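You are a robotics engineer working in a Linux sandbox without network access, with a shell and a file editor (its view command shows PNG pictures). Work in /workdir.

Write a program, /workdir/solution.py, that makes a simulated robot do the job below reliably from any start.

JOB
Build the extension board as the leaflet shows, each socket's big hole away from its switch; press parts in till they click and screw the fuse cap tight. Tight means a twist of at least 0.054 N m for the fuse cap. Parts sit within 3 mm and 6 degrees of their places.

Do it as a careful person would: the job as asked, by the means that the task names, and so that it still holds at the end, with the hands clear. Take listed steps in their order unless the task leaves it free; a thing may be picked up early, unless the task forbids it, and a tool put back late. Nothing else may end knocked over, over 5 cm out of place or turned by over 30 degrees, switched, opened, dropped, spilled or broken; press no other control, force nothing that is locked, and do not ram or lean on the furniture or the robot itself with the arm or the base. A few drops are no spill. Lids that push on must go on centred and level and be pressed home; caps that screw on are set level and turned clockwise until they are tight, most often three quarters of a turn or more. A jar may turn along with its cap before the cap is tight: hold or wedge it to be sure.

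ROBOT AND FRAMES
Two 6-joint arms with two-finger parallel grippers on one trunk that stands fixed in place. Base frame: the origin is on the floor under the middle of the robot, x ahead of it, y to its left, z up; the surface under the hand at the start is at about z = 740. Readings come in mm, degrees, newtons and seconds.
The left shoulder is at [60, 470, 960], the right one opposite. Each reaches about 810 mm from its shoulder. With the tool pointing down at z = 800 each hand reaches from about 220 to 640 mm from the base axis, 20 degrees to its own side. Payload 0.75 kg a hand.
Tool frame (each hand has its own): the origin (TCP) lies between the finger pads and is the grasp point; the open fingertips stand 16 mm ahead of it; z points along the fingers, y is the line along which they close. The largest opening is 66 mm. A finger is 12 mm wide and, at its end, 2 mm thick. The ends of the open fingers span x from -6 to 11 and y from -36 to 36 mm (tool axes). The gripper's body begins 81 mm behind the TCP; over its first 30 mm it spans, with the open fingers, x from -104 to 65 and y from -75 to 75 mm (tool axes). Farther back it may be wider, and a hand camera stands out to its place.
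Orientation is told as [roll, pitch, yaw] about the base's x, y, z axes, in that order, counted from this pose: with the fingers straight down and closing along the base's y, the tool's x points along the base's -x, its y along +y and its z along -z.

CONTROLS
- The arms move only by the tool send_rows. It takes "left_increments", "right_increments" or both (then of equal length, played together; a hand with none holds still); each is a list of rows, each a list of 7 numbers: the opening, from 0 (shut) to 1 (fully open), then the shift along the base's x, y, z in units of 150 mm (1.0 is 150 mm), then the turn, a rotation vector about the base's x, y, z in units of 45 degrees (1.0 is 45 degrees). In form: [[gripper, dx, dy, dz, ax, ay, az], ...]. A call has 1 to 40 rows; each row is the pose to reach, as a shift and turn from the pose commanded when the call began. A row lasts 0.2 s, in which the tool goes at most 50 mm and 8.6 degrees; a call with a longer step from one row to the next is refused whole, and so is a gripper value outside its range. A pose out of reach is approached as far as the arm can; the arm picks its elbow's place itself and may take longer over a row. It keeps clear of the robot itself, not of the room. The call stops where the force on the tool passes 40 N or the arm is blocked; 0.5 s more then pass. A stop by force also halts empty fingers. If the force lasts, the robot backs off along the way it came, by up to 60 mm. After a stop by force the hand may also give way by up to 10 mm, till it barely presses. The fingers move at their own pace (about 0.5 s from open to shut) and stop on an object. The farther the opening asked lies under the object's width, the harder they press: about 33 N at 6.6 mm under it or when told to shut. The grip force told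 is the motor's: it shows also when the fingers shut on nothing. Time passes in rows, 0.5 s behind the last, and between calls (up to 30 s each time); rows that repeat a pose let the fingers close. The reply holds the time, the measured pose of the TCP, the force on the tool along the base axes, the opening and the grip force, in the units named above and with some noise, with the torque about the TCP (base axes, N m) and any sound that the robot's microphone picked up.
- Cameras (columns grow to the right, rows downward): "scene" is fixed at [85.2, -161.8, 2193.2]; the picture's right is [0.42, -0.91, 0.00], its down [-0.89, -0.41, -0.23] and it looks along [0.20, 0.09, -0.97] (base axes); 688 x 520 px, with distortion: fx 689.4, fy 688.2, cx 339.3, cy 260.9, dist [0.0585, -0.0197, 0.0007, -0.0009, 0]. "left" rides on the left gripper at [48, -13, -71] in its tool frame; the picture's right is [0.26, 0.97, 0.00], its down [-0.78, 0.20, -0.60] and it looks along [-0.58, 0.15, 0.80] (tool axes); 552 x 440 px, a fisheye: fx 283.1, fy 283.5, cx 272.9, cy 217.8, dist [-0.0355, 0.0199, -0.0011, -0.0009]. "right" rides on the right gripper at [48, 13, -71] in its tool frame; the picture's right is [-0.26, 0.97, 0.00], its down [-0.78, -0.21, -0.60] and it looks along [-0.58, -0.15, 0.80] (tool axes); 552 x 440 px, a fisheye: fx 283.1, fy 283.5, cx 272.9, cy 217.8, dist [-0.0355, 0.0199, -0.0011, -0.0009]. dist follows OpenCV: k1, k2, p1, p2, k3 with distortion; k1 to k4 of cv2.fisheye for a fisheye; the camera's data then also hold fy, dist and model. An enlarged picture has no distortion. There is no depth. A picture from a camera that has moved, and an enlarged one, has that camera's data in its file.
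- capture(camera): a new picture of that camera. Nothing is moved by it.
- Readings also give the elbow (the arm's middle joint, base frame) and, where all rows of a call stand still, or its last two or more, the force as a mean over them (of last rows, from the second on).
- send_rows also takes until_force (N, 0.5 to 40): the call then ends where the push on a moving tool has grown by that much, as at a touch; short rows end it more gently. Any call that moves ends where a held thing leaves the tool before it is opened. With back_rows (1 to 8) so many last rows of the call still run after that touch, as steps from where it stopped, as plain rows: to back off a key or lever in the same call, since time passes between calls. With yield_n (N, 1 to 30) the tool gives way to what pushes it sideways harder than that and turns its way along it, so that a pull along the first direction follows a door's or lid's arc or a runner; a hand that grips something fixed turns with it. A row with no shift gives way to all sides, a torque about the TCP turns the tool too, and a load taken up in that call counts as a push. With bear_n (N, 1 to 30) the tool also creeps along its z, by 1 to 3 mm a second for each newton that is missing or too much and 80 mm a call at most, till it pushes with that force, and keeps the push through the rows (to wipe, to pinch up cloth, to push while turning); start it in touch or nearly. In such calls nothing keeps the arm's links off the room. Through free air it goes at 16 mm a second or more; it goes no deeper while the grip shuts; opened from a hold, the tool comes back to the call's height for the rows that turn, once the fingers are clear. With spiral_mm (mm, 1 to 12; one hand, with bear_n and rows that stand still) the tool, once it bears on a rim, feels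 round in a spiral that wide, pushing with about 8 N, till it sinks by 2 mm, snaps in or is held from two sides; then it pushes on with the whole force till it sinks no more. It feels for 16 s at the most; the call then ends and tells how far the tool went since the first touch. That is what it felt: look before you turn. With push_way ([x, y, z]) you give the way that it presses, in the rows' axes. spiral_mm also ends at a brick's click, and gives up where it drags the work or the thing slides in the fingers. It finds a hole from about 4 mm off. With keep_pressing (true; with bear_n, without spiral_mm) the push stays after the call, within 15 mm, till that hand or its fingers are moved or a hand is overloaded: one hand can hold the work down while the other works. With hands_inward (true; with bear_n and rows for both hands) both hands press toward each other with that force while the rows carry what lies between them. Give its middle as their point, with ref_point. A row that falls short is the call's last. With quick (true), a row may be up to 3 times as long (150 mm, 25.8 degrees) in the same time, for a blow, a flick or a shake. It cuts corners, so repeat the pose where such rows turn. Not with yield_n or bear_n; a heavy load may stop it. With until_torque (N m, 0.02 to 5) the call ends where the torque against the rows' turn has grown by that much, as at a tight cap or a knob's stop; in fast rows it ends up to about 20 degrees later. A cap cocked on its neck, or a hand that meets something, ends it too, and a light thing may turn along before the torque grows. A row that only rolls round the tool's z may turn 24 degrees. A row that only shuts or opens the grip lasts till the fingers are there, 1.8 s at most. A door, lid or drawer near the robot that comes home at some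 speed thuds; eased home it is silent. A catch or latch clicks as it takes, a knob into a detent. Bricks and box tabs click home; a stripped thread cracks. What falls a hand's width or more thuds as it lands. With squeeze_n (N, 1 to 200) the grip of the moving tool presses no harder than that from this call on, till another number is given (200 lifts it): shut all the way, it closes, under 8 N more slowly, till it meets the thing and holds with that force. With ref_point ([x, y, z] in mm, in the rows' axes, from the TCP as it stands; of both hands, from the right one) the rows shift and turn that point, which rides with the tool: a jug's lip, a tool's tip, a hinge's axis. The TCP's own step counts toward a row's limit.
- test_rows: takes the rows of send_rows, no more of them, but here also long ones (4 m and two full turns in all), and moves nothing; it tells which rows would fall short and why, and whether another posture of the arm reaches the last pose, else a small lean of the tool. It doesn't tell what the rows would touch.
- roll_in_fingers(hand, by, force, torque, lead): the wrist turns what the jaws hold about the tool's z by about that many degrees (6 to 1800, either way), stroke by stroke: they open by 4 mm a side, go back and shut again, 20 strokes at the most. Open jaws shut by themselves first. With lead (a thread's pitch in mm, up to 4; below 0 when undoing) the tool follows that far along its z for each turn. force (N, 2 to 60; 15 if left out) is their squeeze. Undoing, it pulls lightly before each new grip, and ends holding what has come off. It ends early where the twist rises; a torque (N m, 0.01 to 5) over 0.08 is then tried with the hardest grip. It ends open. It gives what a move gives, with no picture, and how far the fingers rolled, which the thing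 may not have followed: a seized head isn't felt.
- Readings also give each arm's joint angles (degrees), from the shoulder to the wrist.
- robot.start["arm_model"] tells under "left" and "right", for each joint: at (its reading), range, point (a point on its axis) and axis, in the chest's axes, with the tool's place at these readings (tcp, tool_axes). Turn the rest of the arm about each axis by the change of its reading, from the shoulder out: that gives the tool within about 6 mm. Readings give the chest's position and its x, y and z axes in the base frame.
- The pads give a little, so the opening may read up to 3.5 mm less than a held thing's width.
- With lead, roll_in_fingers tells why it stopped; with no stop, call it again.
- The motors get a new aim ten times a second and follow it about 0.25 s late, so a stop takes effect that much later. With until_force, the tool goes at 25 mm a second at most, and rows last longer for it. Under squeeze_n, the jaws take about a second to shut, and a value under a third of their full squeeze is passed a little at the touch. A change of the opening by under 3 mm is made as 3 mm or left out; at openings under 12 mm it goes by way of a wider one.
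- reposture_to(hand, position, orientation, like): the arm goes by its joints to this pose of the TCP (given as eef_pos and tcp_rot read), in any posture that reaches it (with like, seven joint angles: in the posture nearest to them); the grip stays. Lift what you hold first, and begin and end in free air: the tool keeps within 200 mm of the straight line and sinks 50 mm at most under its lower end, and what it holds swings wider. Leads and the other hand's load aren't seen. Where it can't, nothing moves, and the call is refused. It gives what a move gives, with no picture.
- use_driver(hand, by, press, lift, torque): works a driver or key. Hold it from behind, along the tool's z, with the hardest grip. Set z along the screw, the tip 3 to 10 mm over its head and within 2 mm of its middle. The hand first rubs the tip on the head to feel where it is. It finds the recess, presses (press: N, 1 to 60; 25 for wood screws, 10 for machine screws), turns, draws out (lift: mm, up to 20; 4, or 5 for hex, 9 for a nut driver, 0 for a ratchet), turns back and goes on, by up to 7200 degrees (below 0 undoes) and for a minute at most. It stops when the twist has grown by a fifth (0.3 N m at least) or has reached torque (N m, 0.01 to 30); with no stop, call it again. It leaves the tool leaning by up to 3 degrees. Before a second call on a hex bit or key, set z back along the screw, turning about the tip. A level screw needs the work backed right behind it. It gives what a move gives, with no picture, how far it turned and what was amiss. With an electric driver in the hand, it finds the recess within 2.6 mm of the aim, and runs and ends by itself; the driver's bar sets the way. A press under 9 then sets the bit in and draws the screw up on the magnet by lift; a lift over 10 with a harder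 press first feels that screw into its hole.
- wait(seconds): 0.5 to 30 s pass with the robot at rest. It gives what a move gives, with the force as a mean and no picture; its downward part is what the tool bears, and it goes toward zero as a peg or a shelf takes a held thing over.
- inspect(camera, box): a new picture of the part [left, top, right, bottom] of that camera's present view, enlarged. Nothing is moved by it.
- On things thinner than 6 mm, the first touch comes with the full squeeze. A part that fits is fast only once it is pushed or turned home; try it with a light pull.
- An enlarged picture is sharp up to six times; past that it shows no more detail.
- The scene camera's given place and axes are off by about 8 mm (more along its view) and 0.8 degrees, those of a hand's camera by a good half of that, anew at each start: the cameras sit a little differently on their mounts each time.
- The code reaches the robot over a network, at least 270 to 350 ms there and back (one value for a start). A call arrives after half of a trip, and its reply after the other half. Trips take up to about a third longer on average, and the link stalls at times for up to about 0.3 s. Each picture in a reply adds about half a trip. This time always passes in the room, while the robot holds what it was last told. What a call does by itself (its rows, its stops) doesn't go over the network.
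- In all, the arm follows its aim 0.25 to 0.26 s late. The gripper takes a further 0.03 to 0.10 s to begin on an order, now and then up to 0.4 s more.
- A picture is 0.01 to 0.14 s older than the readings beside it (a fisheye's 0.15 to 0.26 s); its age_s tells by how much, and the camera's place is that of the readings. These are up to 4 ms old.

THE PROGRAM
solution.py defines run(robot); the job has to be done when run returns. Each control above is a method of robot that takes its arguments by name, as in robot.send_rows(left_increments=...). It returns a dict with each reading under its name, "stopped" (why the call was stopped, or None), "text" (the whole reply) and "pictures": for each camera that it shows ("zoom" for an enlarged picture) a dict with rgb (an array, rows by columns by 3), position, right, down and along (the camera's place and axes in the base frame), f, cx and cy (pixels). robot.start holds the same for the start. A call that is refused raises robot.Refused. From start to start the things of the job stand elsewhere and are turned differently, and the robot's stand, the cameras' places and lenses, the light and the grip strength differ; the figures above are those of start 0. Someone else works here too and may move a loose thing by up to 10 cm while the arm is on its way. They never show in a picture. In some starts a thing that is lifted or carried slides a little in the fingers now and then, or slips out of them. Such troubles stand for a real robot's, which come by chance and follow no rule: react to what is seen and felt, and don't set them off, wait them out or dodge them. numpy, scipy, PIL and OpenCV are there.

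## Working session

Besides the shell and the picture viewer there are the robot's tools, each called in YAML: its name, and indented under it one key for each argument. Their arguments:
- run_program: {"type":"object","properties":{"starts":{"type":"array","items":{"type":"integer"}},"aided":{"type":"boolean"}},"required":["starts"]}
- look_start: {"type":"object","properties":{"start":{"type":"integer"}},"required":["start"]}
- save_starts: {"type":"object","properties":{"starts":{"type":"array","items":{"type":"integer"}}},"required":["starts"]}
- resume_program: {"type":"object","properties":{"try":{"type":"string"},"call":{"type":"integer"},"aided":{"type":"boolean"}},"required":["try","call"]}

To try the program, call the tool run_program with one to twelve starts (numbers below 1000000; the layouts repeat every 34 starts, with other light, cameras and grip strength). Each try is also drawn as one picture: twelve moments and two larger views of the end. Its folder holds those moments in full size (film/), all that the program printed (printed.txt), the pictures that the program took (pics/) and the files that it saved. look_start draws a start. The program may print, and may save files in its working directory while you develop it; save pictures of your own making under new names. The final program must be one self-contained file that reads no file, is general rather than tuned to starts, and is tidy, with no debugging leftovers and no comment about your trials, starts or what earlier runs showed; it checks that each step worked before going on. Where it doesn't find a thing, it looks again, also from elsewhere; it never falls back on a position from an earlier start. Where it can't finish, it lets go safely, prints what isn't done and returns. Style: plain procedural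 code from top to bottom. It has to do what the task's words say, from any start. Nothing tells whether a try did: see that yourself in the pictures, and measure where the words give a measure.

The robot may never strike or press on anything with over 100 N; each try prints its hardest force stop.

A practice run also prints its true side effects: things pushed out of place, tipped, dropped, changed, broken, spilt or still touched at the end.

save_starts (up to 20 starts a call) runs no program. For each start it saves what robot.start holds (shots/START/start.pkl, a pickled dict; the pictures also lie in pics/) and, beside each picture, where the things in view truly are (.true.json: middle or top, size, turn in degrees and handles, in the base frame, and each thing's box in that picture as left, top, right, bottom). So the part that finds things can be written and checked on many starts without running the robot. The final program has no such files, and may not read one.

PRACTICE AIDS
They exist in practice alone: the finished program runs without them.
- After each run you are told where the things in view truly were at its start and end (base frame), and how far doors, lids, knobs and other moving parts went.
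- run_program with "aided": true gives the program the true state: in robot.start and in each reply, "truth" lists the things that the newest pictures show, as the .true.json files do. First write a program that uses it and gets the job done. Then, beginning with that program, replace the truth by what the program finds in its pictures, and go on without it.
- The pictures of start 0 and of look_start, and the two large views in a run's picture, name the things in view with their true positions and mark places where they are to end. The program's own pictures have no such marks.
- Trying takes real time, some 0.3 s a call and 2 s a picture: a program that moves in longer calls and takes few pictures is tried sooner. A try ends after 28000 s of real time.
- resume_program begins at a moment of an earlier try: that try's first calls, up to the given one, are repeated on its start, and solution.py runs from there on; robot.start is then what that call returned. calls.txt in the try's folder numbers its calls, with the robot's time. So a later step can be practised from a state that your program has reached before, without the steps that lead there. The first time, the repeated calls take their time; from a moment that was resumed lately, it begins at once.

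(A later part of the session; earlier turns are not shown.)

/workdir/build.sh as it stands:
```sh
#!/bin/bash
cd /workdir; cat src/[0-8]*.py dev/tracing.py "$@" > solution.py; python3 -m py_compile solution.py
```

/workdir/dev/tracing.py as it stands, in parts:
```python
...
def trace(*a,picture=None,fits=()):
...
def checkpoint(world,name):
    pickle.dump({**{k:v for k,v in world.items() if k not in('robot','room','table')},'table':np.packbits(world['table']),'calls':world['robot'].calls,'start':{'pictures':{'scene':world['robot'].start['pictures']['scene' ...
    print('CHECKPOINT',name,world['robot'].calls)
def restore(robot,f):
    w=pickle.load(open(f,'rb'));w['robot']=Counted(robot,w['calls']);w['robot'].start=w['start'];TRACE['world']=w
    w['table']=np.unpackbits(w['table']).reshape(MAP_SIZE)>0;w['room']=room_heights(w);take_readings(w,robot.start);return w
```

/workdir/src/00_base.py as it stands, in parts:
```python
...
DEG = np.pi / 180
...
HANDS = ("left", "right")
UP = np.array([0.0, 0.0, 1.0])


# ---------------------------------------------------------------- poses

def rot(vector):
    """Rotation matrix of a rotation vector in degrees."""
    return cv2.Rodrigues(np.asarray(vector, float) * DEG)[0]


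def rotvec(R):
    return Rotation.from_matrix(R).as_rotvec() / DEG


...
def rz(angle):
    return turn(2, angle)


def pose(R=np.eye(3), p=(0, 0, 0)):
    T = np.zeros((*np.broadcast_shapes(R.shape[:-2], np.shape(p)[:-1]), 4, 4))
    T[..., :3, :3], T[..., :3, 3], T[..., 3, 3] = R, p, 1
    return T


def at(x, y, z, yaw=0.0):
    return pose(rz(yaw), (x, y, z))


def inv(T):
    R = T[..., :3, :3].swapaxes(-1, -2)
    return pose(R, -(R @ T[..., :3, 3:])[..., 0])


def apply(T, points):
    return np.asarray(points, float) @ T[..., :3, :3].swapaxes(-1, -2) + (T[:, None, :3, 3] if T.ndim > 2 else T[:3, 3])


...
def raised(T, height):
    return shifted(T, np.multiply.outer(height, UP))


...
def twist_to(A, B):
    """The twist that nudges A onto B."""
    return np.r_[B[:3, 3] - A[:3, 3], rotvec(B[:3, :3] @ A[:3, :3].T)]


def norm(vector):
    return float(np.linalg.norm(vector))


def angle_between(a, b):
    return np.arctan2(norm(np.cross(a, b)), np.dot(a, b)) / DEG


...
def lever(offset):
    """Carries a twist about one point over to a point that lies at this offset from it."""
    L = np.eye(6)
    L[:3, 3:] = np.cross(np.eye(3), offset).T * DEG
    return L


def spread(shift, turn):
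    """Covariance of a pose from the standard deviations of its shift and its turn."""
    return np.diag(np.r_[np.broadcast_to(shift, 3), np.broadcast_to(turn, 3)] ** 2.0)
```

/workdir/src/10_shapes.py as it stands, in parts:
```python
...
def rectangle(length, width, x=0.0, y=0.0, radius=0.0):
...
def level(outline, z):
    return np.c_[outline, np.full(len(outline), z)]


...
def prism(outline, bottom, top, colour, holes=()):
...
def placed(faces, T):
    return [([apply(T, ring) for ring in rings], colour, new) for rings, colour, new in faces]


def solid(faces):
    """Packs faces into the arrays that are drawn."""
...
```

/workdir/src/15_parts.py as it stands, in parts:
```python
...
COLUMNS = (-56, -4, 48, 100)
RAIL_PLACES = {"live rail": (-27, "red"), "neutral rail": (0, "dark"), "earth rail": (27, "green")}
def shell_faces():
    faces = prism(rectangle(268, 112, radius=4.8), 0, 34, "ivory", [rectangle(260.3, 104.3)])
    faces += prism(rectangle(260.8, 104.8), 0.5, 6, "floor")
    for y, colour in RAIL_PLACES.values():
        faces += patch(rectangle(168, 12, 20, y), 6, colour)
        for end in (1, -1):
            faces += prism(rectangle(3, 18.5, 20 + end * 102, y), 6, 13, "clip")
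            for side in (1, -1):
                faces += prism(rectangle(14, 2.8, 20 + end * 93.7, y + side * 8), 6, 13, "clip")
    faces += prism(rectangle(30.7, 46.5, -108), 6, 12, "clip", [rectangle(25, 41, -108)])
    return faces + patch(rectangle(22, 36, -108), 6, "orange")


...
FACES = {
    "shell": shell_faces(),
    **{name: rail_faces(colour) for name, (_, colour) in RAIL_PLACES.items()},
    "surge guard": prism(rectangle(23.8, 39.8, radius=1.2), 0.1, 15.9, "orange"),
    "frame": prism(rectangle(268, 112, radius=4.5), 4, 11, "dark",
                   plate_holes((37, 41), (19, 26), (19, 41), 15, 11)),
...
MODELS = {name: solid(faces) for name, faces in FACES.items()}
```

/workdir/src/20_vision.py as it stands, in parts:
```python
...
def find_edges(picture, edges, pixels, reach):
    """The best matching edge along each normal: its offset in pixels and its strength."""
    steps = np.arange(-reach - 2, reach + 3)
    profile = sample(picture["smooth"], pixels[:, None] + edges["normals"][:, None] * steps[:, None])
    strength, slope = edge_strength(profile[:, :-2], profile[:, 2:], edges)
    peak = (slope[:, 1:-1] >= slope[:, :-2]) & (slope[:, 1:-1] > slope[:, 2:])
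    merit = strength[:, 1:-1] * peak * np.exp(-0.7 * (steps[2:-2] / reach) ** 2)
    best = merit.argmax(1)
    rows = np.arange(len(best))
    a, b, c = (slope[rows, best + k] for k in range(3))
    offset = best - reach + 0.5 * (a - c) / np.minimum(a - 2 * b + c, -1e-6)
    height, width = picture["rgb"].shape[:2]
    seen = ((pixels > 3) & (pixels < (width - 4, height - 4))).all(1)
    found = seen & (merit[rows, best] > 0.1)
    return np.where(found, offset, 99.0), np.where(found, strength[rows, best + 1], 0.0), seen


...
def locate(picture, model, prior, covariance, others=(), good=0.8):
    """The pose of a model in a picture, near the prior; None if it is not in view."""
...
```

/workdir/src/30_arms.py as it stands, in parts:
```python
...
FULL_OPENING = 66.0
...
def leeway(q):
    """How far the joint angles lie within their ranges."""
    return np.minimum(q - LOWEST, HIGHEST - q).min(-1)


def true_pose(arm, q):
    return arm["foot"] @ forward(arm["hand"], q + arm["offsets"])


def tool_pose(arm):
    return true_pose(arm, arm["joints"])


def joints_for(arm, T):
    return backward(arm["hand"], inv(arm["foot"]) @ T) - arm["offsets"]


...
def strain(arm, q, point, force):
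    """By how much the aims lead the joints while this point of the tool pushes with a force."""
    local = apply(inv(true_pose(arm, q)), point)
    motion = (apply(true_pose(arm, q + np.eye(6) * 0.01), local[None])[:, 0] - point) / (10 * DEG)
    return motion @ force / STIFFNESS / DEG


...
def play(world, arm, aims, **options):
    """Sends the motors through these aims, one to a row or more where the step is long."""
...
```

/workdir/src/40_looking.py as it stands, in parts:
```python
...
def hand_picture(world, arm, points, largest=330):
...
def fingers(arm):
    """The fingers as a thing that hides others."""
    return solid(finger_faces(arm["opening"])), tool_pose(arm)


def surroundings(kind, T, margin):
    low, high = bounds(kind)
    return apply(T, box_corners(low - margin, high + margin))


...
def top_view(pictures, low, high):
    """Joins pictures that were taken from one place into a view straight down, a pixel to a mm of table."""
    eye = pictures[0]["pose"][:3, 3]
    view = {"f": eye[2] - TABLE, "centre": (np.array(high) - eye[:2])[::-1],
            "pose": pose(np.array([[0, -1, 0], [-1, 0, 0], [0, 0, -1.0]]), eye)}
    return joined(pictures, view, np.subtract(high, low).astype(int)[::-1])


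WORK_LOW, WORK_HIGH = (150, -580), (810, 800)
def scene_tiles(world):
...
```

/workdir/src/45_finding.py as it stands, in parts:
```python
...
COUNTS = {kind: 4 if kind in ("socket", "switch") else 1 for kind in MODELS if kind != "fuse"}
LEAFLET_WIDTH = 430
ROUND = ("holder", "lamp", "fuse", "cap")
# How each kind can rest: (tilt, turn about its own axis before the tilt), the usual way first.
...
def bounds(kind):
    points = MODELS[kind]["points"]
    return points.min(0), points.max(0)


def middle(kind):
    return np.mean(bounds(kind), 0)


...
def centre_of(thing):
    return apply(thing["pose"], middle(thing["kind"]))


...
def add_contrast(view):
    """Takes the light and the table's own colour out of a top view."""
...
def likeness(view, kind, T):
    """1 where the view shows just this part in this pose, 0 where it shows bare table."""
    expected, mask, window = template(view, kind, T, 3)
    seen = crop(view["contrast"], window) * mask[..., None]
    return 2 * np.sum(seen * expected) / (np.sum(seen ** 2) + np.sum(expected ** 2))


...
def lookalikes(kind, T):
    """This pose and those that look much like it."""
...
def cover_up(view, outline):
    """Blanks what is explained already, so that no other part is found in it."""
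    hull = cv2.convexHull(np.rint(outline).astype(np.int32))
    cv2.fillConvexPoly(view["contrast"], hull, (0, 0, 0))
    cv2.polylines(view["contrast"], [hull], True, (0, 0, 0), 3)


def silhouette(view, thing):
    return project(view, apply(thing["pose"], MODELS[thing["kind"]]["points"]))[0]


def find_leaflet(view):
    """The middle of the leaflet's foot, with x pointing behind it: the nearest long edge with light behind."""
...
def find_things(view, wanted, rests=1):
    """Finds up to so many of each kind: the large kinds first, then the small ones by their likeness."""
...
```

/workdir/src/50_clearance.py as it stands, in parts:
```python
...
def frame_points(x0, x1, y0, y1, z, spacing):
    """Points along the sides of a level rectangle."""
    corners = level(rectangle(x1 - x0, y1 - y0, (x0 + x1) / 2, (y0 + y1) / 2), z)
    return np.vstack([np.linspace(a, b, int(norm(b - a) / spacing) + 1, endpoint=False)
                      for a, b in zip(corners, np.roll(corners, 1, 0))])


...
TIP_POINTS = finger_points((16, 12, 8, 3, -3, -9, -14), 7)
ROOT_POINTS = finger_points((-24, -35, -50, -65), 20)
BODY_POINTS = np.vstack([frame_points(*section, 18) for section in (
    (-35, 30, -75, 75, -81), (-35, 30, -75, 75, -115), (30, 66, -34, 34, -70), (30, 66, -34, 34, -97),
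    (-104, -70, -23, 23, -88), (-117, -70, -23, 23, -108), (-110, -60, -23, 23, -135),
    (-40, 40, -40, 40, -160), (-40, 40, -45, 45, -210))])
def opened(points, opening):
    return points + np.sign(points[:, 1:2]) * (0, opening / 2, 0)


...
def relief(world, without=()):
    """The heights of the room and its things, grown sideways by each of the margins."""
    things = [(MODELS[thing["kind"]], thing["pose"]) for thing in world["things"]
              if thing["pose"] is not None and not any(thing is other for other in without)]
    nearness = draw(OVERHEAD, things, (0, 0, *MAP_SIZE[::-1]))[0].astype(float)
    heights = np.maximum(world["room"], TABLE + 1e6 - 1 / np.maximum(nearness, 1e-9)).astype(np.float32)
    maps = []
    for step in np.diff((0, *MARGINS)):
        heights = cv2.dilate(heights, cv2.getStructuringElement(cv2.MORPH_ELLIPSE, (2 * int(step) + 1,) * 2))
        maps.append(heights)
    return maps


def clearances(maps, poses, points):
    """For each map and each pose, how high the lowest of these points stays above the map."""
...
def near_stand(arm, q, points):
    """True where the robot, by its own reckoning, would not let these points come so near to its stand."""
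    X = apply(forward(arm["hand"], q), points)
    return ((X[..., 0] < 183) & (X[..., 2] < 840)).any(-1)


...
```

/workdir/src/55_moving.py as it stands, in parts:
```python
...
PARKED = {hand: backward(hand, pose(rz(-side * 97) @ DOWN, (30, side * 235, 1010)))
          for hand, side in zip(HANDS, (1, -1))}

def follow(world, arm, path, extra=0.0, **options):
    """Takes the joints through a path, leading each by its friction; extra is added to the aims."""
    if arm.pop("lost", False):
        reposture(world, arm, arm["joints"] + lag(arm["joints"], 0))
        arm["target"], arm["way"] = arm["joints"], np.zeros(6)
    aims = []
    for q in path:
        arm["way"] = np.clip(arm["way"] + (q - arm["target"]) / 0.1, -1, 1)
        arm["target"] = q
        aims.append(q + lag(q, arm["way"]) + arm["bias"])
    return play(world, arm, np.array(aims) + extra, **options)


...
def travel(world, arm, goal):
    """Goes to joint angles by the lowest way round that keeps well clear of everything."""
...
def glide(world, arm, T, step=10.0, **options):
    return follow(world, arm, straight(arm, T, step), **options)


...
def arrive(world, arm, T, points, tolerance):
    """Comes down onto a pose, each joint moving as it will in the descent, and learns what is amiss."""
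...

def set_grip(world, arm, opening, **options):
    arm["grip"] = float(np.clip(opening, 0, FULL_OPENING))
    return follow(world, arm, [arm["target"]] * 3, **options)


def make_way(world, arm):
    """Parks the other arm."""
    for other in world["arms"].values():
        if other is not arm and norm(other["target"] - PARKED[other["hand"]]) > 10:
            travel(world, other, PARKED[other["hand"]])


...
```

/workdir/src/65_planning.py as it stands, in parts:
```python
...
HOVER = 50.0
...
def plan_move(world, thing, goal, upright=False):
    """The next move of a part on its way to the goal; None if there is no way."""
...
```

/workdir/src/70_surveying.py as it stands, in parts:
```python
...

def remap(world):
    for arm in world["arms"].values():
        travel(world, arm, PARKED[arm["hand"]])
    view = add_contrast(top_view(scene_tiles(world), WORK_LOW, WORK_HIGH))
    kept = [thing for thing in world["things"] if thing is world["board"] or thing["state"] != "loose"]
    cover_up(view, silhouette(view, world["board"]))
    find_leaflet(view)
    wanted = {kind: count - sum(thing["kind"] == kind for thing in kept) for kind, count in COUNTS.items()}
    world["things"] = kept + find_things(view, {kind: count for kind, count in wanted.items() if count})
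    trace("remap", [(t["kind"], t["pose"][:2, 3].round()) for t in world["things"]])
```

View /workdir/v/m.png

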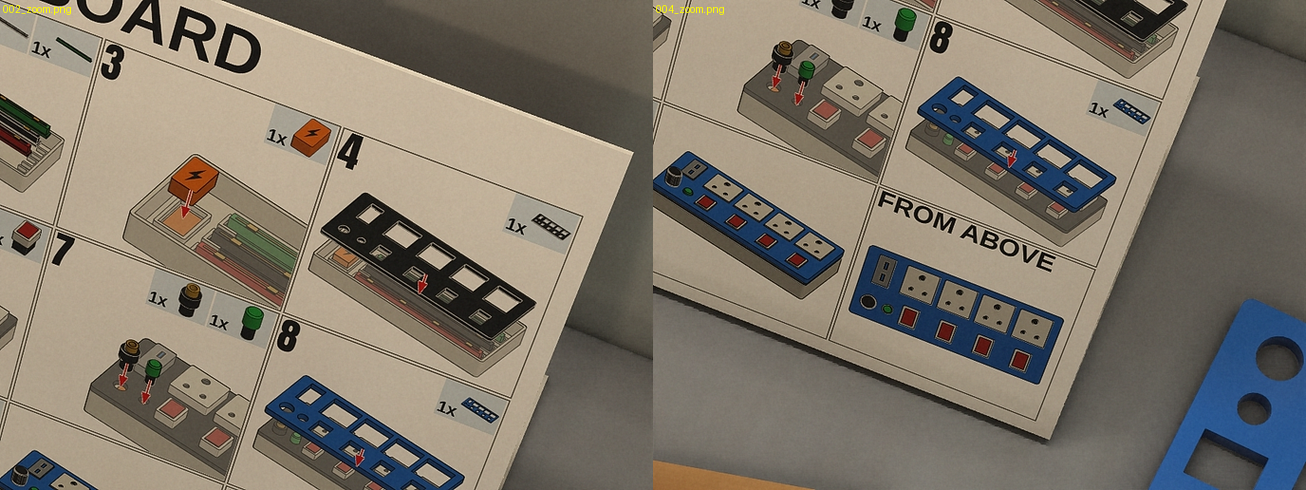

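```bash
cd /workdir && python3 - <<'EOF'
import re
def sub(f,a,b,cnt=1):
    s=open(f).read(); assert a in s,(f,a); open(f,'w').write(s.replace(a,b,cnt))
sub('src/00_base.py','''UP = np.array([0.0, 0.0, 1.0])
''','''UP = np.array([0.0, 0.0, 1.0])


class Setback(Exception):
    """Something didn't go as planned: the hands are cleared and the table is looked over afresh."""
''')
sub('src/15_parts.py','prism(rectangle(30.7, 46.5, -108), 6, 12,','prism(rectangle(30.7, 46.5, -108), 6, 11.6,')
# uncovered corners of joined pictures are not 'seen'
sub('src/20_vision.py','''    seen = ((pixels > 3) & (pixels < (width - 4, height - 4))).all(1)
    found''','''    seen = ((pixels > 3) & (pixels < (width - 4, height - 4))).all(1) & (profile.sum(2).min(1) > 1)
    found''')
sub('src/55_moving.py','''def follow(world, arm, path, extra=0.0, **options):
    """Takes the joints through a path, leading each by its friction; extra is added to the aims."""''',
'''def follow(world, arm, path, extra=0.0, pressing=False, **options):
    """Takes the joints through a path, leading each by its friction; extra is added to the aims."""''')
sub('src/55_moving.py','''    return play(world, arm, np.array(aims) + extra, **options)
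''','''    reply = play(world, arm, np.array(aims) + extra, **options)
    if arm["held"] and arm["grip"] == 0 and arm["opening"] < arm["held width"] / 2:
        thing, arm["held"] = arm["held"], None
        thing["state"] = "lost"
        raise Setback(f"the {thing['kind']} has slipped out of the fingers")
    if reply["stopped"] and not pressing:
        raise Setback(f"the {arm['hand']} arm was stopped: {reply['stopped']}")
    return reply
''')
sub('src/55_moving.py','''def set_grip(''','''def sink(world, arm, T, point):
    """Goes straight down till a point of the tool is as low as at T, and learns what is amiss."""
    for share in (0.7, 1, 1, 1):
        left = (apply(tool_pose(arm), point) - apply(T, point))[2]
        if left < 0.6:
            break
        lower = raised(true_pose(arm, arm["target"]), -left * share)
        follow(world, arm, np.linspace(arm["target"], joints_for(arm, lower), int(left / 2) + 2)[1:])
    q = joints_for(arm, T)
    arm["bias"], arm["target"] = arm["bias"] + arm["target"] - q, q


def set_grip(''')
EOF
cat > src/75_handling.py <<'EOF'
# ---------------------------------------------------------------- looking closely, picking up, putting down

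def neighbours(world, thing, reach=200):
    return [(MODELS[other["kind"]], other["pose"]) for other in world["things"]
            if other is not thing and other["state"] in STANDING and norm(centre_of(other) - centre_of(thing)) < reach]


def about(T, point, shift, turn, axes=np.eye(3)):
    """Covariance of the pose T from doubts that are told at a point and in axes of their own."""
    L = lever(T[:3, 3] - point) @ np.kron(np.eye(2), axes)
    return L @ spread(shift, turn) @ L.T


def look_at(world, arm, thing, doubt):
    """The pose of a loose thing as this hand sees it; None if it isn't near its place on the map."""
    kind, T = thing["kind"], thing["pose"]
    picture = hand_picture(world, arm, surroundings(kind, T, 8 + 2 * doubt))
    if picture is None:
        return None
    others = [fingers(arm), *neighbours(world, thing)]
    swing = min(1.2 * doubt, 60 * doubt / np.ptp(bounds(kind), axis=0).max())
    fits = [locate(picture, MODELS[kind], guess,
                   about(guess, centre_of(thing), (doubt, doubt, 1.5), (0.6, 0.6, swing)), others)
            for guess in lookalikes(kind, T)]
    fit = max(filter(None, fits), key=lambda fit: fit["score"], default=None)
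    trace("look", kind, [round(fit["score"], 2) for fit in fits if fit], fit and twist_to(T, fit["pose"]), picture=picture, fits=[fit])
    return fit["pose"] if fit and fit["score"] > 0.5 else None


def held_pose(arm):
    return tool_pose(arm) @ arm["in hand"]


def look_in_hand(arm, picture):
    """Finds how the part lies between the fingers: as it was taken, or else after a slide."""
    thing, tool = arm["held"], tool_pose(arm)
    T, fits = tool @ inv(arm["grasp"]), []
    for shift, swing, handicap in ((1.5, 1, 0), (4, 6, 0.06)):
        covariance = about(T, apply(tool, (2, 0, 11)), (shift, 0.6, shift), (0.7, swing, 0.7), tool[:3, :3])
        fit = locate(picture, MODELS[thing["kind"]], T, covariance, [fingers(arm)], good=0.9)
        if fit:
            fits.append({**fit, "score": fit["score"] - handicap})
    fit = max(fits, key=lambda fit: fit["score"], default=None)
    trace("in hand", thing["kind"], [round(fit["score"], 2) for fit in fits], fit and twist_to(inv(arm["grasp"]), inv(tool) @ fit["pose"]), picture=picture, fits=[fit])
    if not fit or fit["score"] < 0.5:
        raise Setback(f"the {thing['kind']} isn't seen between the fingers")
    arm["in hand"] = inv(tool) @ fit["pose"]


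def pick_up(world, thing, move, seen):
    arm, kind = move["arm"], thing["kind"]
    T = seen @ inv(thing["pose"]) @ move["from"] @ move["grasp"]
    arrive(world, arm, raised(T, 18), np.array([(0, 0, 12)]), 1.0)
    glide(world, arm, T, 4)
    trace("at grasp", twist_to(T, tool_pose(arm)), arm["force"])
    if tool_pose(arm)[2, 3] - T[2, 3] > 4:
        raise Setback(f"the fingers don't get down round the {kind}")
    set_grip(world, arm, 0)
    trace("shut", arm["opening"], move["width"], twist_to(T, tool_pose(arm)), arm["force"])
    if not -4 < arm["opening"] - move["width"] < 5:
        set_grip(world, arm, min(arm["opening"], move["width"]) + 10)
        raise Setback(f"the fingers haven't shut on the {kind}")
    arm.update({"held": thing, "grasp": move["grasp"], "in hand": inv(move["grasp"]), "held width": arm["opening"]})
    thing["state"] = "held"
    glide(world, arm, raised(T, HOVER))
    if np.ptp(bounds(kind), axis=0).max() > 100:
        look_in_hand(arm, hand_picture(world, arm, surroundings(kind, held_pose(arm), 8), 1000))


def let_go(world, arm, spare):
    thing = arm["held"]
    thing["pose"], thing["state"], arm["held"] = held_pose(arm), "loose", None
    set_grip(world, arm, arm["opening"] + 2 * spare + 2)


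def put_down(world, arm, target):
    thing = arm["held"]
    travel(world, arm, joints_for(arm, raised(target @ arm["grasp"], HOVER)))
    look_in_hand(arm, hand_picture(world, arm, surroundings(thing["kind"], held_pose(arm), 10)))
    T = target @ inv(arm["in hand"])
    glide(world, arm, raised(T, 8))
    glide(world, arm, raised(T, -2), 3)
    trace("put down", twist_to(T, tool_pose(arm)), arm["force"])
    let_go(world, arm, 5)
    thing["pose"] = target
    glide(world, arm, raised(T, HOVER))


def fetch(world, thing, goal, upright=False):
    """Gets a part into a hand that can bring it to the goal."""
    for _ in range(6):
        world["moves"] += 1
        move = plan_move(world, thing, goal, upright)
        if move is None:
            raise Setback(f"no hand can get at the {thing['kind']}")
        arm = move["arm"]
        trace("plan", thing["kind"], arm["hand"], move["final"], round(move["cost"], 1), move["width"], move["to"][:3, 3], "tilts", [round(angle_between(-(move[end] @ move["grasp"])[:3, 2], UP)) for end in ("from", "to")])
        make_way(world, arm)
        arm["grip"] = min(move["width"] + 10, FULL_OPENING)
        travel(world, arm, joints_for(arm, raised(move["from"] @ move["grasp"], HOVER)))
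        seen = look_at(world, arm, thing, 6)
        if seen is None:
            thing["state"] = "lost"
            raise Setback(f"the {thing['kind']} isn't where it was")
        if norm(twist_to(thing["pose"], seen)[3:]) > 25:
            thing["pose"] = seen
            continue
        pick_up(world, thing, move, seen)
        if move["final"]:
            return move
        put_down(world, arm, move["to"])
    raise Setback(f"the {thing['kind']} doesn't come into a good grip")


EOF
cat > src/80_inserting.py <<'EOF'
# ---------------------------------------------------------------- putting parts in
# A part is tilted so that one corner of its foot dips into the hole, with room to spare. The corner is
# then moved against the hole's walls, and the part is righted as it goes down along them.

STEPS = [(name, at(20, y, 6)) for name, (y, _) in RAIL_PLACES.items()]
STEPS += [("surge guard", at(-108, 0, 6)), ("frame", at(0, 0, 30)), ("charger", at(-106, 24, 25))]
STEPS += [("socket", at(x, 24, 25)) for x in COLUMNS] + [("switch", at(x, -30, 25)) for x in COLUMNS]
STEPS += [("holder", at(-113, -30, 25)), ("lamp", at(-86, -30, 25)), ("cover", at(0, 0, 41))]
# Each kind's foot: its length and width, how deep it goes in, and how much the tilt lifts its far sides.
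FEET = {**{name: (200, 12, 7, 6) for name in RAIL_PLACES}, "surge guard": (24, 40, 5.5, 6),
        "frame": (260, 104, 4, 6), "charger": (18, 40, 16, 6.5), "socket": (36, 40, 16, 6.5),
        "switch": (18, 25, 16, 6.5), "holder": (14, 14, 16, 6), "lamp": (10, 10, 16, 6),
        "cover": (200, 100, 12, 6), "fuse": (6, 6, 24, 6)}


def board_model(world):
    faces = list(FACES["shell"])
    for thing in world["things"]:
        if thing["state"] == "seated":
            faces += placed(FACES[thing["kind"]], thing["place"])
    return solid(faces)


def move_board(world, T):
    world["board"]["pose"] = T
    for thing in world["things"]:
        if thing["state"] == "seated":
            thing["pose"] = T @ thing["place"]


def look_at_board(world, arm, picture, place, doubt):
    T = world["board"]["pose"]
    others = [fingers(arm)] + ([(MODELS[arm["held"]["kind"]], held_pose(arm))] if arm["held"] else [])
    covariance = about(T, apply(T, place[:3, 3]), (doubt, doubt, 1.0), (0.3, 0.3, doubt / 3))
    fit = locate(picture, board_model(world), T, covariance, others)
    trace("board", fit and round(fit["score"], 2), fit and twist_to(T @ place, fit["pose"] @ place), picture=picture, fits=[fit])
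    if not fit or fit["score"] < 0.45:
        raise Setback("the board isn't where it was")
    move_board(world, fit["pose"])


def line_up(world, arm, place, doubt, margin):
    """Finds the held part and the board in one picture."""
    kind = arm["held"]["kind"]
    low, high = bounds(kind)
    rim = frame_points(low[0] - margin, high[0] + margin, low[1] - margin, high[1] + margin, FEET[kind][2], 30)
    picture = hand_picture(world, arm, np.vstack([surroundings(kind, held_pose(arm), 6),
                                                  apply(world["board"]["pose"] @ place, rim)]))
    look_in_hand(arm, picture)
    look_at_board(world, arm, picture, place, doubt)


def corners_of(kind):
    """The ways in which the foot of a part can lead: toward its corners, or all round."""
    if kind in ROUND:
        return list(rz(np.arange(0, 360, 45))[:, :2, 0])
    return [np.array(signs) for signs in ((1, 1), (-1, 1), (-1, -1), (1, -1))]


def dipped(kind, corner, sideways, depth, tilt):
    """The pose, from its seat, of a tilted part whose corner lies so far beyond its place and under the rim."""
    length, width, guide, rise = FEET[kind]
    angles = np.minimum(np.arcsin(rise / np.array([length, width])) / DEG, 23) * corner * tilt
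    point = np.r_[corner * (length, width) / 2, 0]
    return pose(rot((-angles[1], angles[0], 0)), point + np.r_[corner * sideways, guide - depth]) @ pose(p=-point)


def best_corner(world, arm, place, tried):
    """The corner with which the hand has most room, and that rather pushes the board back than away."""
    kind, seat = arm["held"]["kind"], world["board"]["pose"] @ place
    maps, corners = relief(world), corners_of(kind)
    tools = np.array([seat @ dipped(kind, corner, 0, 4, 1) @ inv(arm["in hand"]) for corner in corners])
    q, final = joints_for(arm, tools), joints_for(arm, seat @ inv(arm["in hand"]))
    tips = clearances(maps[:1], tools, opened(TIP_POINTS, arm["opening"]))[0]
    points = np.vstack([opened(ROOT_POINTS, arm["opening"]), BODY_POINTS])
    body = clearances(maps[1:2], tools, points)[0]
    drift = seat[:2, :2].T @ (world["board"]["pose"] - world["home"])[:2, 3]
    eye = apply(tools, arm["camera"][None, :3, 3])[:, 0] - tools[:, :3, 3]
    costs = (np.abs(q - final).max(1) / 15 + np.maximum(6 - leeway(q), 0) * 3 + np.maximum(1 - tips, 0)
             + np.maximum(6 - body, 0) * 3 + 50 * near_stand(arm, q, points) + np.array(corners) @ drift / 10
             + np.maximum(0.65 - eye[:, 2] / np.linalg.norm(eye, axis=1), 0) * 12
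             + [2 * sum(np.array_equal(corner, other) for other in tried) for corner in corners])
    trace("corners", costs, leeway(q).round(), tips.round(), body.round())
    return corners[costs.argmin()]


def height_left(world, arm, place):
    """How far the highest corner of the held part's foot stands above its seat."""
    length, width = FEET[arm["held"]["kind"]][:2]
    return apply(inv(world["board"]["pose"] @ place) @ held_pose(arm), level(rectangle(length, width), 0))[:, 2].max()


def work_in(world, arm, place, corner):
    """Takes the held part from above its hole down into it; True if it went in."""
    kind = arm["held"]["kind"]
    length, width, guide, _ = FEET[kind]
    spare, over, depth = 2.2, 2.0, min(3.3, 0.6 * guide)

    def tool(*stage):
        return world["board"]["pose"] @ place @ dipped(kind, corner, *stage) @ inv(arm["in hand"])

    glide(world, arm, tool(-spare, -8, 1), 15)
    line_up(world, arm, place, 2, 25)
    point = apply(arm["in hand"], np.r_[corner * (length, width) / 2, 0])
    arrive(world, arm, tool(-spare, -3, 1), np.array([point, arm["in hand"][:3, 3]]), 1.0)
    trace("above", corner, cstate(world, arm, place, corner))
    sink(world, arm, tool(-spare, depth, 1), point)
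    trace("dipped", cstate(world, arm, place, corner))
    # Stages: sideways in x and y, depth, tilt along x and y, push along x and y, and the rows that it takes.
    stages = [(-spare, -spare, depth, 1, 1, 0, 0, 0)]
    if length > 100:
        stages += [(over, -spare, depth, 1, 1, 1, 0, 3), (over, -spare, depth, 0, 1, 1, 0, 3)]
    stages += [(over, over, depth, length < 100, 1, 1, 1, 3), (over, over, min(guide, 9), 0, 0, 1, 1, 8),
               (0, 0, guide + 1, 0, 0, 0, 0, 3)]
    for a, b in zip(stages, stages[1:]):
        rows = np.linspace(a, b, b[-1] + 1)[1:]
        path = joints_for(arm, np.array([tool(row[:2], row[2], row[3:5]) for row in rows]))
        pushes = (rows[:, 5:7] * corner * 0.4) @ (world["board"]["pose"] @ place)[:3, :2].T
        follow(world, arm, path, [strain(arm, q, apply(true_pose(arm, q), point), push) for q, push in zip(path, pushes)])
        trace("stage", cstate(world, arm, place, corner), arm["force"])
    line_up(world, arm, place, 3, 25)
    trace("in?", round(height_left(world, arm, place), 1), off(world, arm, place))
    return height_left(world, arm, place) < max(guide - 2.5, 0.6 * guide)


def press(world, arm, point, forces):
    """Pushes down at a point, harder each time, till something clicks."""
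    push, before = strain(arm, arm["target"], point, -UP), 0
    for force in forces:
        ramp = np.r_[np.linspace(before, force, 5)[1:], force]
        reply, before = follow(world, arm, [arm["target"]] * 5, np.outer(ramp, push), pressing=True), force
        trace("press", force, twist_to(true_pose(arm, arm["target"]), tool_pose(arm)), arm["force"])
        if "click" in reply["text"] or reply["stopped"]:
            break
    follow(world, arm, [arm["target"]] * 2, pressing=True)
    return "click" in reply["text"]


def insert(world, move):
    arm = move["arm"]
    thing, place, tried = arm["held"], inv(world["board"]["pose"]) @ move["to"], []
    kind = thing["kind"]
    travel(world, arm, joints_for(arm, raised(move["to"] @ move["grasp"], HOVER)))
    line_up(world, arm, place, 4, 45)
    checkpoint(world, "above%d" % world["step"])
    for _ in range(6):
        tried.append(best_corner(world, arm, place, tried))
        if work_in(world, arm, place, tried[-1]):
            break
        glide(world, arm, raised(tool_pose(arm), 10))
    else:
        raise Setback(f"the {kind} doesn't go in")
    glide(world, arm, raised(world["board"]["pose"] @ place @ inv(arm["in hand"]), -1), 3)
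    clicked = press(world, arm, apply(world["board"]["pose"] @ place, middle(kind)), (6,) if kind in RAIL_PLACES else (6, 12, 18, 24, 30))
    trace("pressed", clicked, off(world, arm, place))
    let_go(world, arm, 2.5)
    glide(world, arm, raised(true_pose(arm, arm["target"]), HOVER))
    thing.update(state="seated", place=place, pose=world["board"]["pose"] @ place)
    picture = hand_picture(world, arm, surroundings(kind, thing["pose"], 25))
    look_at_board(world, arm, picture, place, 2)
    fit = locate(picture, MODELS[kind], thing["pose"], spread(1.5, 1), [fingers(arm), *neighbours(world, thing)])
    trace("check", round(fit["score"], 2), twist_to(np.eye(4), inv(thing["pose"]) @ fit["pose"]), picture=picture, fits=[fit])


EOF
python3 - <<'EOF'
def sub(f,a,b,cnt=1):
    s=open(f).read(); assert a in s,(f,a); open(f,'w').write(s.replace(a,b,cnt))
sub('/workdir/src/50_clearance.py','''              if thing["pose"] is not None and not any(thing is other for other in without)]''','''              if thing["state"] != "held" and not any(thing is other for other in without)]''')
sub('/workdir/src/45_finding.py','''LEAFLET_WIDTH = 430''','''LEAFLET_WIDTH = 430
STANDING = ("loose", "seated")''')
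s=open('/workdir/src/70_surveying.py').read()
s=s[:s.index('def remap')]+'''def remap(world):
    for arm in world["arms"].values():
        travel(world, arm, PARKED[arm["hand"]])
    view = add_contrast(top_view(scene_tiles(world), WORK_LOW, WORK_HIGH))
    kept = [thing for thing in world["things"] if thing is world["board"] or thing["state"] == "seated"
            or thing["state"] == "loose" and likeness(view, thing["kind"], thing["pose"]) > 0.5]
    for thing in kept:
        cover_up(view, silhouette(view, thing))
    find_leaflet(view)
    wanted = {kind: count - sum(thing["kind"] == kind for thing in kept) for kind, count in COUNTS.items()}
    found = find_things(view, {kind: count for kind, count in wanted.items() if count})
    world["things"] = kept + found
    trace("remap", wanted, [(t["kind"], t["pose"][:2, 3].round()) for t in found])


'''
open('/workdir/src/70_surveying.py','w').write(s)
EOF
cat > dev/ins.py <<'EOF'
def off(world,arm,place): 
    P=inv(world['board']['pose']@place)@held_pose(arm);return np.r_[P[:3,3],rotvec(P[:3,:3])]
def cstate(world,arm,place,sg):
    a,b,guide,_=FEET[arm['held']['kind']]
    M=inv(world['board']['pose']@place)@held_pose(arm);c=np.r_[sg*(a,b)/2,0]
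    p=apply(M,c)-c
    return np.r_[p[:2]*np.sign(sg),guide-p[2],rotvec(M[:3,:3])]
def go(world,first,last):
    world.setdefault('home',world['board']['pose'])
    for world['step'] in range(first,last):
        kind,place=STEPS[world['step']]
        print('=====',world['step'],kind)
        for attempt in range(3):
            try:
                thing=[t for t in world['things'] if t['kind']==kind and t['state']=='loose'][0]
                move=fetch(world,thing,world['board']['pose']@place)
                insert(world,move)
                break
            except Setback as e:
                print('SETBACK',e)
                if any(a['held'] for a in world['arms'].values()): return
                for a in world['arms'].values():
                    if tool_pose(a)[2,3]<850: glide(world,a,raised(tool_pose(a),50))
                remap(world)
        else: return
        checkpoint(world,'done%d'%world['step'])
EOF
cat > dev/e12.py <<'EOF'
def run(robot):
    world=restore(robot,'/workdir/runs/013_start0/ck_cal.pkl')
    go(world,0,6)
EOF
./build.sh dev/ins.py dev/e12.py
```

```text
(no output)
```

resume_program:
  try: "013_start0"
  call: 62

```text
start 0: the program ran to its end; ended at 751 s after 324 calls; force stops 0; side effects: none; picture: runs/026_start0/film.png
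truly, at the start (base frame, mm): board shell middle [438.0, 24.0, 757.0], turned -91.0 degrees; earth rail middle [377.0, 322.0, 748.0], turned -67.0 degrees; neutral rail middle [305.0, 364.0, 748.0], turned 87.0 degrees; live rail middle [247.0, 272.0, 748.0], turned 89.0 degrees; surge guard middle [242.0, -253.0, 748.0], turned 26.0 degrees; grid frame middle [564.0, 444.0, 746.0], turned -69.0 degrees; socket module middle [594.0, 174.0, 754.0], turned 115.0 degrees; switch module middle [458.0, -195.0, 751.0], turned 3.0 degrees; socket module middle [311.0, 103.0, 754.0], turned -75.0 degrees; switch module middle [285.0, -402.0, 751.0], turned 12.0 degrees; socket module middle [333.0, 35.0, 754.0], turned 176.0 degrees; switch module middle [342.0, -306.0, 751.0], turned 134.0 degrees; socket module middle [325.0, -158.0, 754.0], turned 103.0 degrees; switch module middle [387.0, -382.0, 751.0], turned -23.0 degrees; charging module middle [303.0, -91.0, 751.0], turned -168.0 degrees; pilot lamp middle [556.0, 267.0, 747.0], turned 33.0 degrees
truly, at the end (base frame, mm): board shell middle [423.0, 25.0, 757.0], turned -93.0 degrees; earth rail middle [449.0, 3.0, 754.0], turned 87.0 degrees; neutral rail middle [422.0, 5.0, 754.0], turned -93.0 degrees; live rail middle [395.0, 7.0, 754.0], turned -93.0 degrees; cartridge fuse middle [596.0, -76.0, 760.0], turned -77.0 degrees; surge guard middle [430.0, 133.0, 754.0], turned 86.0 degrees; grid frame middle [423.0, 25.0, 776.0], turned -93.0 degrees; socket module middle [594.0, 174.0, 754.0], turned 115.0 degrees; switch module middle [458.0, -195.0, 751.0], turned 3.0 degrees; socket module middle [311.0, 103.0, 754.0], turned -75.0 degrees; switch module middle [285.0, -402.0, 751.0], turned 12.0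 degrees; socket module middle [333.0, 35.0, 754.0], turned 176.0 degrees; switch module middle [342.0, -306.0, 751.0], turned 134.0 degrees; socket module middle [325.0, -158.0, 754.0], turned 103.0 degrees; switch module middle [387.0, -382.0, 751.0], turned -23.0 degrees; charging module middle [303.0, -91.0, 751.0], turned -168.0 degrees
 3.91  1.58  0.71 -0.31 -0.66  0.55] [-4.9  7.4  0.3] 
[319] stage [ 3.61  1.76  1.44 -0.34 -0.55  0.26] [-6.9  7.   4.2] 
[323] in hand frame [(0.63), (0.54)] [ 1.55  0.29  0.61 -0.08 -0.92 -0.12] #65
[323] board 0.57 [-3.85  0.37 -0.55 -0.11  0.02  0.69] #66
[323] in? 4.0 [ 1.83  0.46  1.17 -0.73 -0.95 -0.34] 
[324] corners [1.02 1.03 1.8  3.45] [12. 14. 18. 16.] [18. 18. 19. 19.] [57. 57. 54. 55.] 
[329] in hand frame [(0.66), (0.62)] [ 1.54  0.08  0.63 -0.19 -0.74 -0.15] #67
[329] board 0.78 [ 0.2  -1.59 -0.49  0.24 -0.02 -0.18] #68
[331] above [1 1] [-1.62 -1.84 -5.76 -2.92  1.16 -0.02] 
[333] dipped [-0.87 -2.6   3.63 -3.04  1.24 -0.09] 
[334] stage [ 1.85 -3.81  5.35 -3.42  1.33 -0.05] [-8.4 10.4  0.6] 
[335] stage [ 2.97 -2.35  4.98 -3.63 -0.09 -0.03] [ 9.  -9.6 -4.3] 
[336] stage [ 3.17  1.55  3.62 -3.33 -0.26 -0.  ] [-6.7  8.8 -0.3] 
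[337] stage [ 3.57  2.32  1.08 -0.09 -0.65  0.01] [ 6.3 -7.6  0.2] 
[338] stage [ 2.45  1.05  0.57  0.4  -0.65 -0.02] [ 3.1 -2.9 -3.1] 
[342] in hand frame [(0.67), (0.59)] [ 1.38  0.18  0.44 -0.57 -0.92 -0.1 ] #69
[342] board 0.59 [-0.31 -1.26  0.93 -0.18 -0.02 -0.08] #70
[342] in? 1.7 [-0.86 -0.    1.   -0.03 -0.3  -0.03] 
[344] press 6 [ 0.56 -0.55  1.24 -0.41 -0.38  0.07] [ 5.7 -7.   1.3] 
[345] press 12 [ 0.08 -0.03  0.85 -0.31 -0.28  0.07] [ 4.1 -4.3  3.9] 
[346] press 18 [ 0.64 -0.05 -0.16 -0.42 -0.37  0.05] [  9.7 -11.4   9.3] 
[347] press 24 [ 0.44 -0.05 -0.36 -0.42 -0.37  0.05] [ 5.1 -5.5 13.2] 
[348] press 30 [ 0.44 -0.07 -0.55 -0.42 -0.47  0.05] [ 10.7 -10.   21.8] 
[349] pressed False [-0.51  0.28  1.54  0.28 -0.19 -0.11] 
[355] board 0.6 [-1.06  1.78 -0.08 -0.13  0.13  0.02] #71
[355] check 0.66 [-0.03 -0.04 -0.25 -0.76  0.16  0.01] #72
CHECKPOINT done4 355
===== 5 charger
SETBACK no hand can get at the charger
[366] remap {'shell': 0, 'live rail': 0, 'neutral rail': 0, 'earth rail': 0, 'surge guard': 0, 'frame': 0, 'charger': 0, 'socket': 0, 'switch': 0, 'holder': 0, 'lamp': 0, 'cover': 0, 'cap': 0, 'block': 0} [] 
SETBACK no hand can get at the charger
[376] remap {'shell': 0, 'live rail': 0, 'neutral rail': 0, 'earth rail': 0, 'surge guard': 0, 'frame': 0, 'charger': 0, 'socket': 0, 'switch': 0, 'holder': 0, 'lamp': 0, 'cover': 0, 'cap': 0, 'block': 0} [] 
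SETBACK no hand can get at the charger
[386] remap {'shell': 0, 'live rail': 0, 'neutral rail': 0, 'earth rail': 0, 'surge guard': 0, 'frame': 0, 'charger': 0, 'socket': 0, 'switch': 0, 'holder': 0, 'lamp': 0, 'cover': 0, 'cap': 0, 'block': 0} []
```

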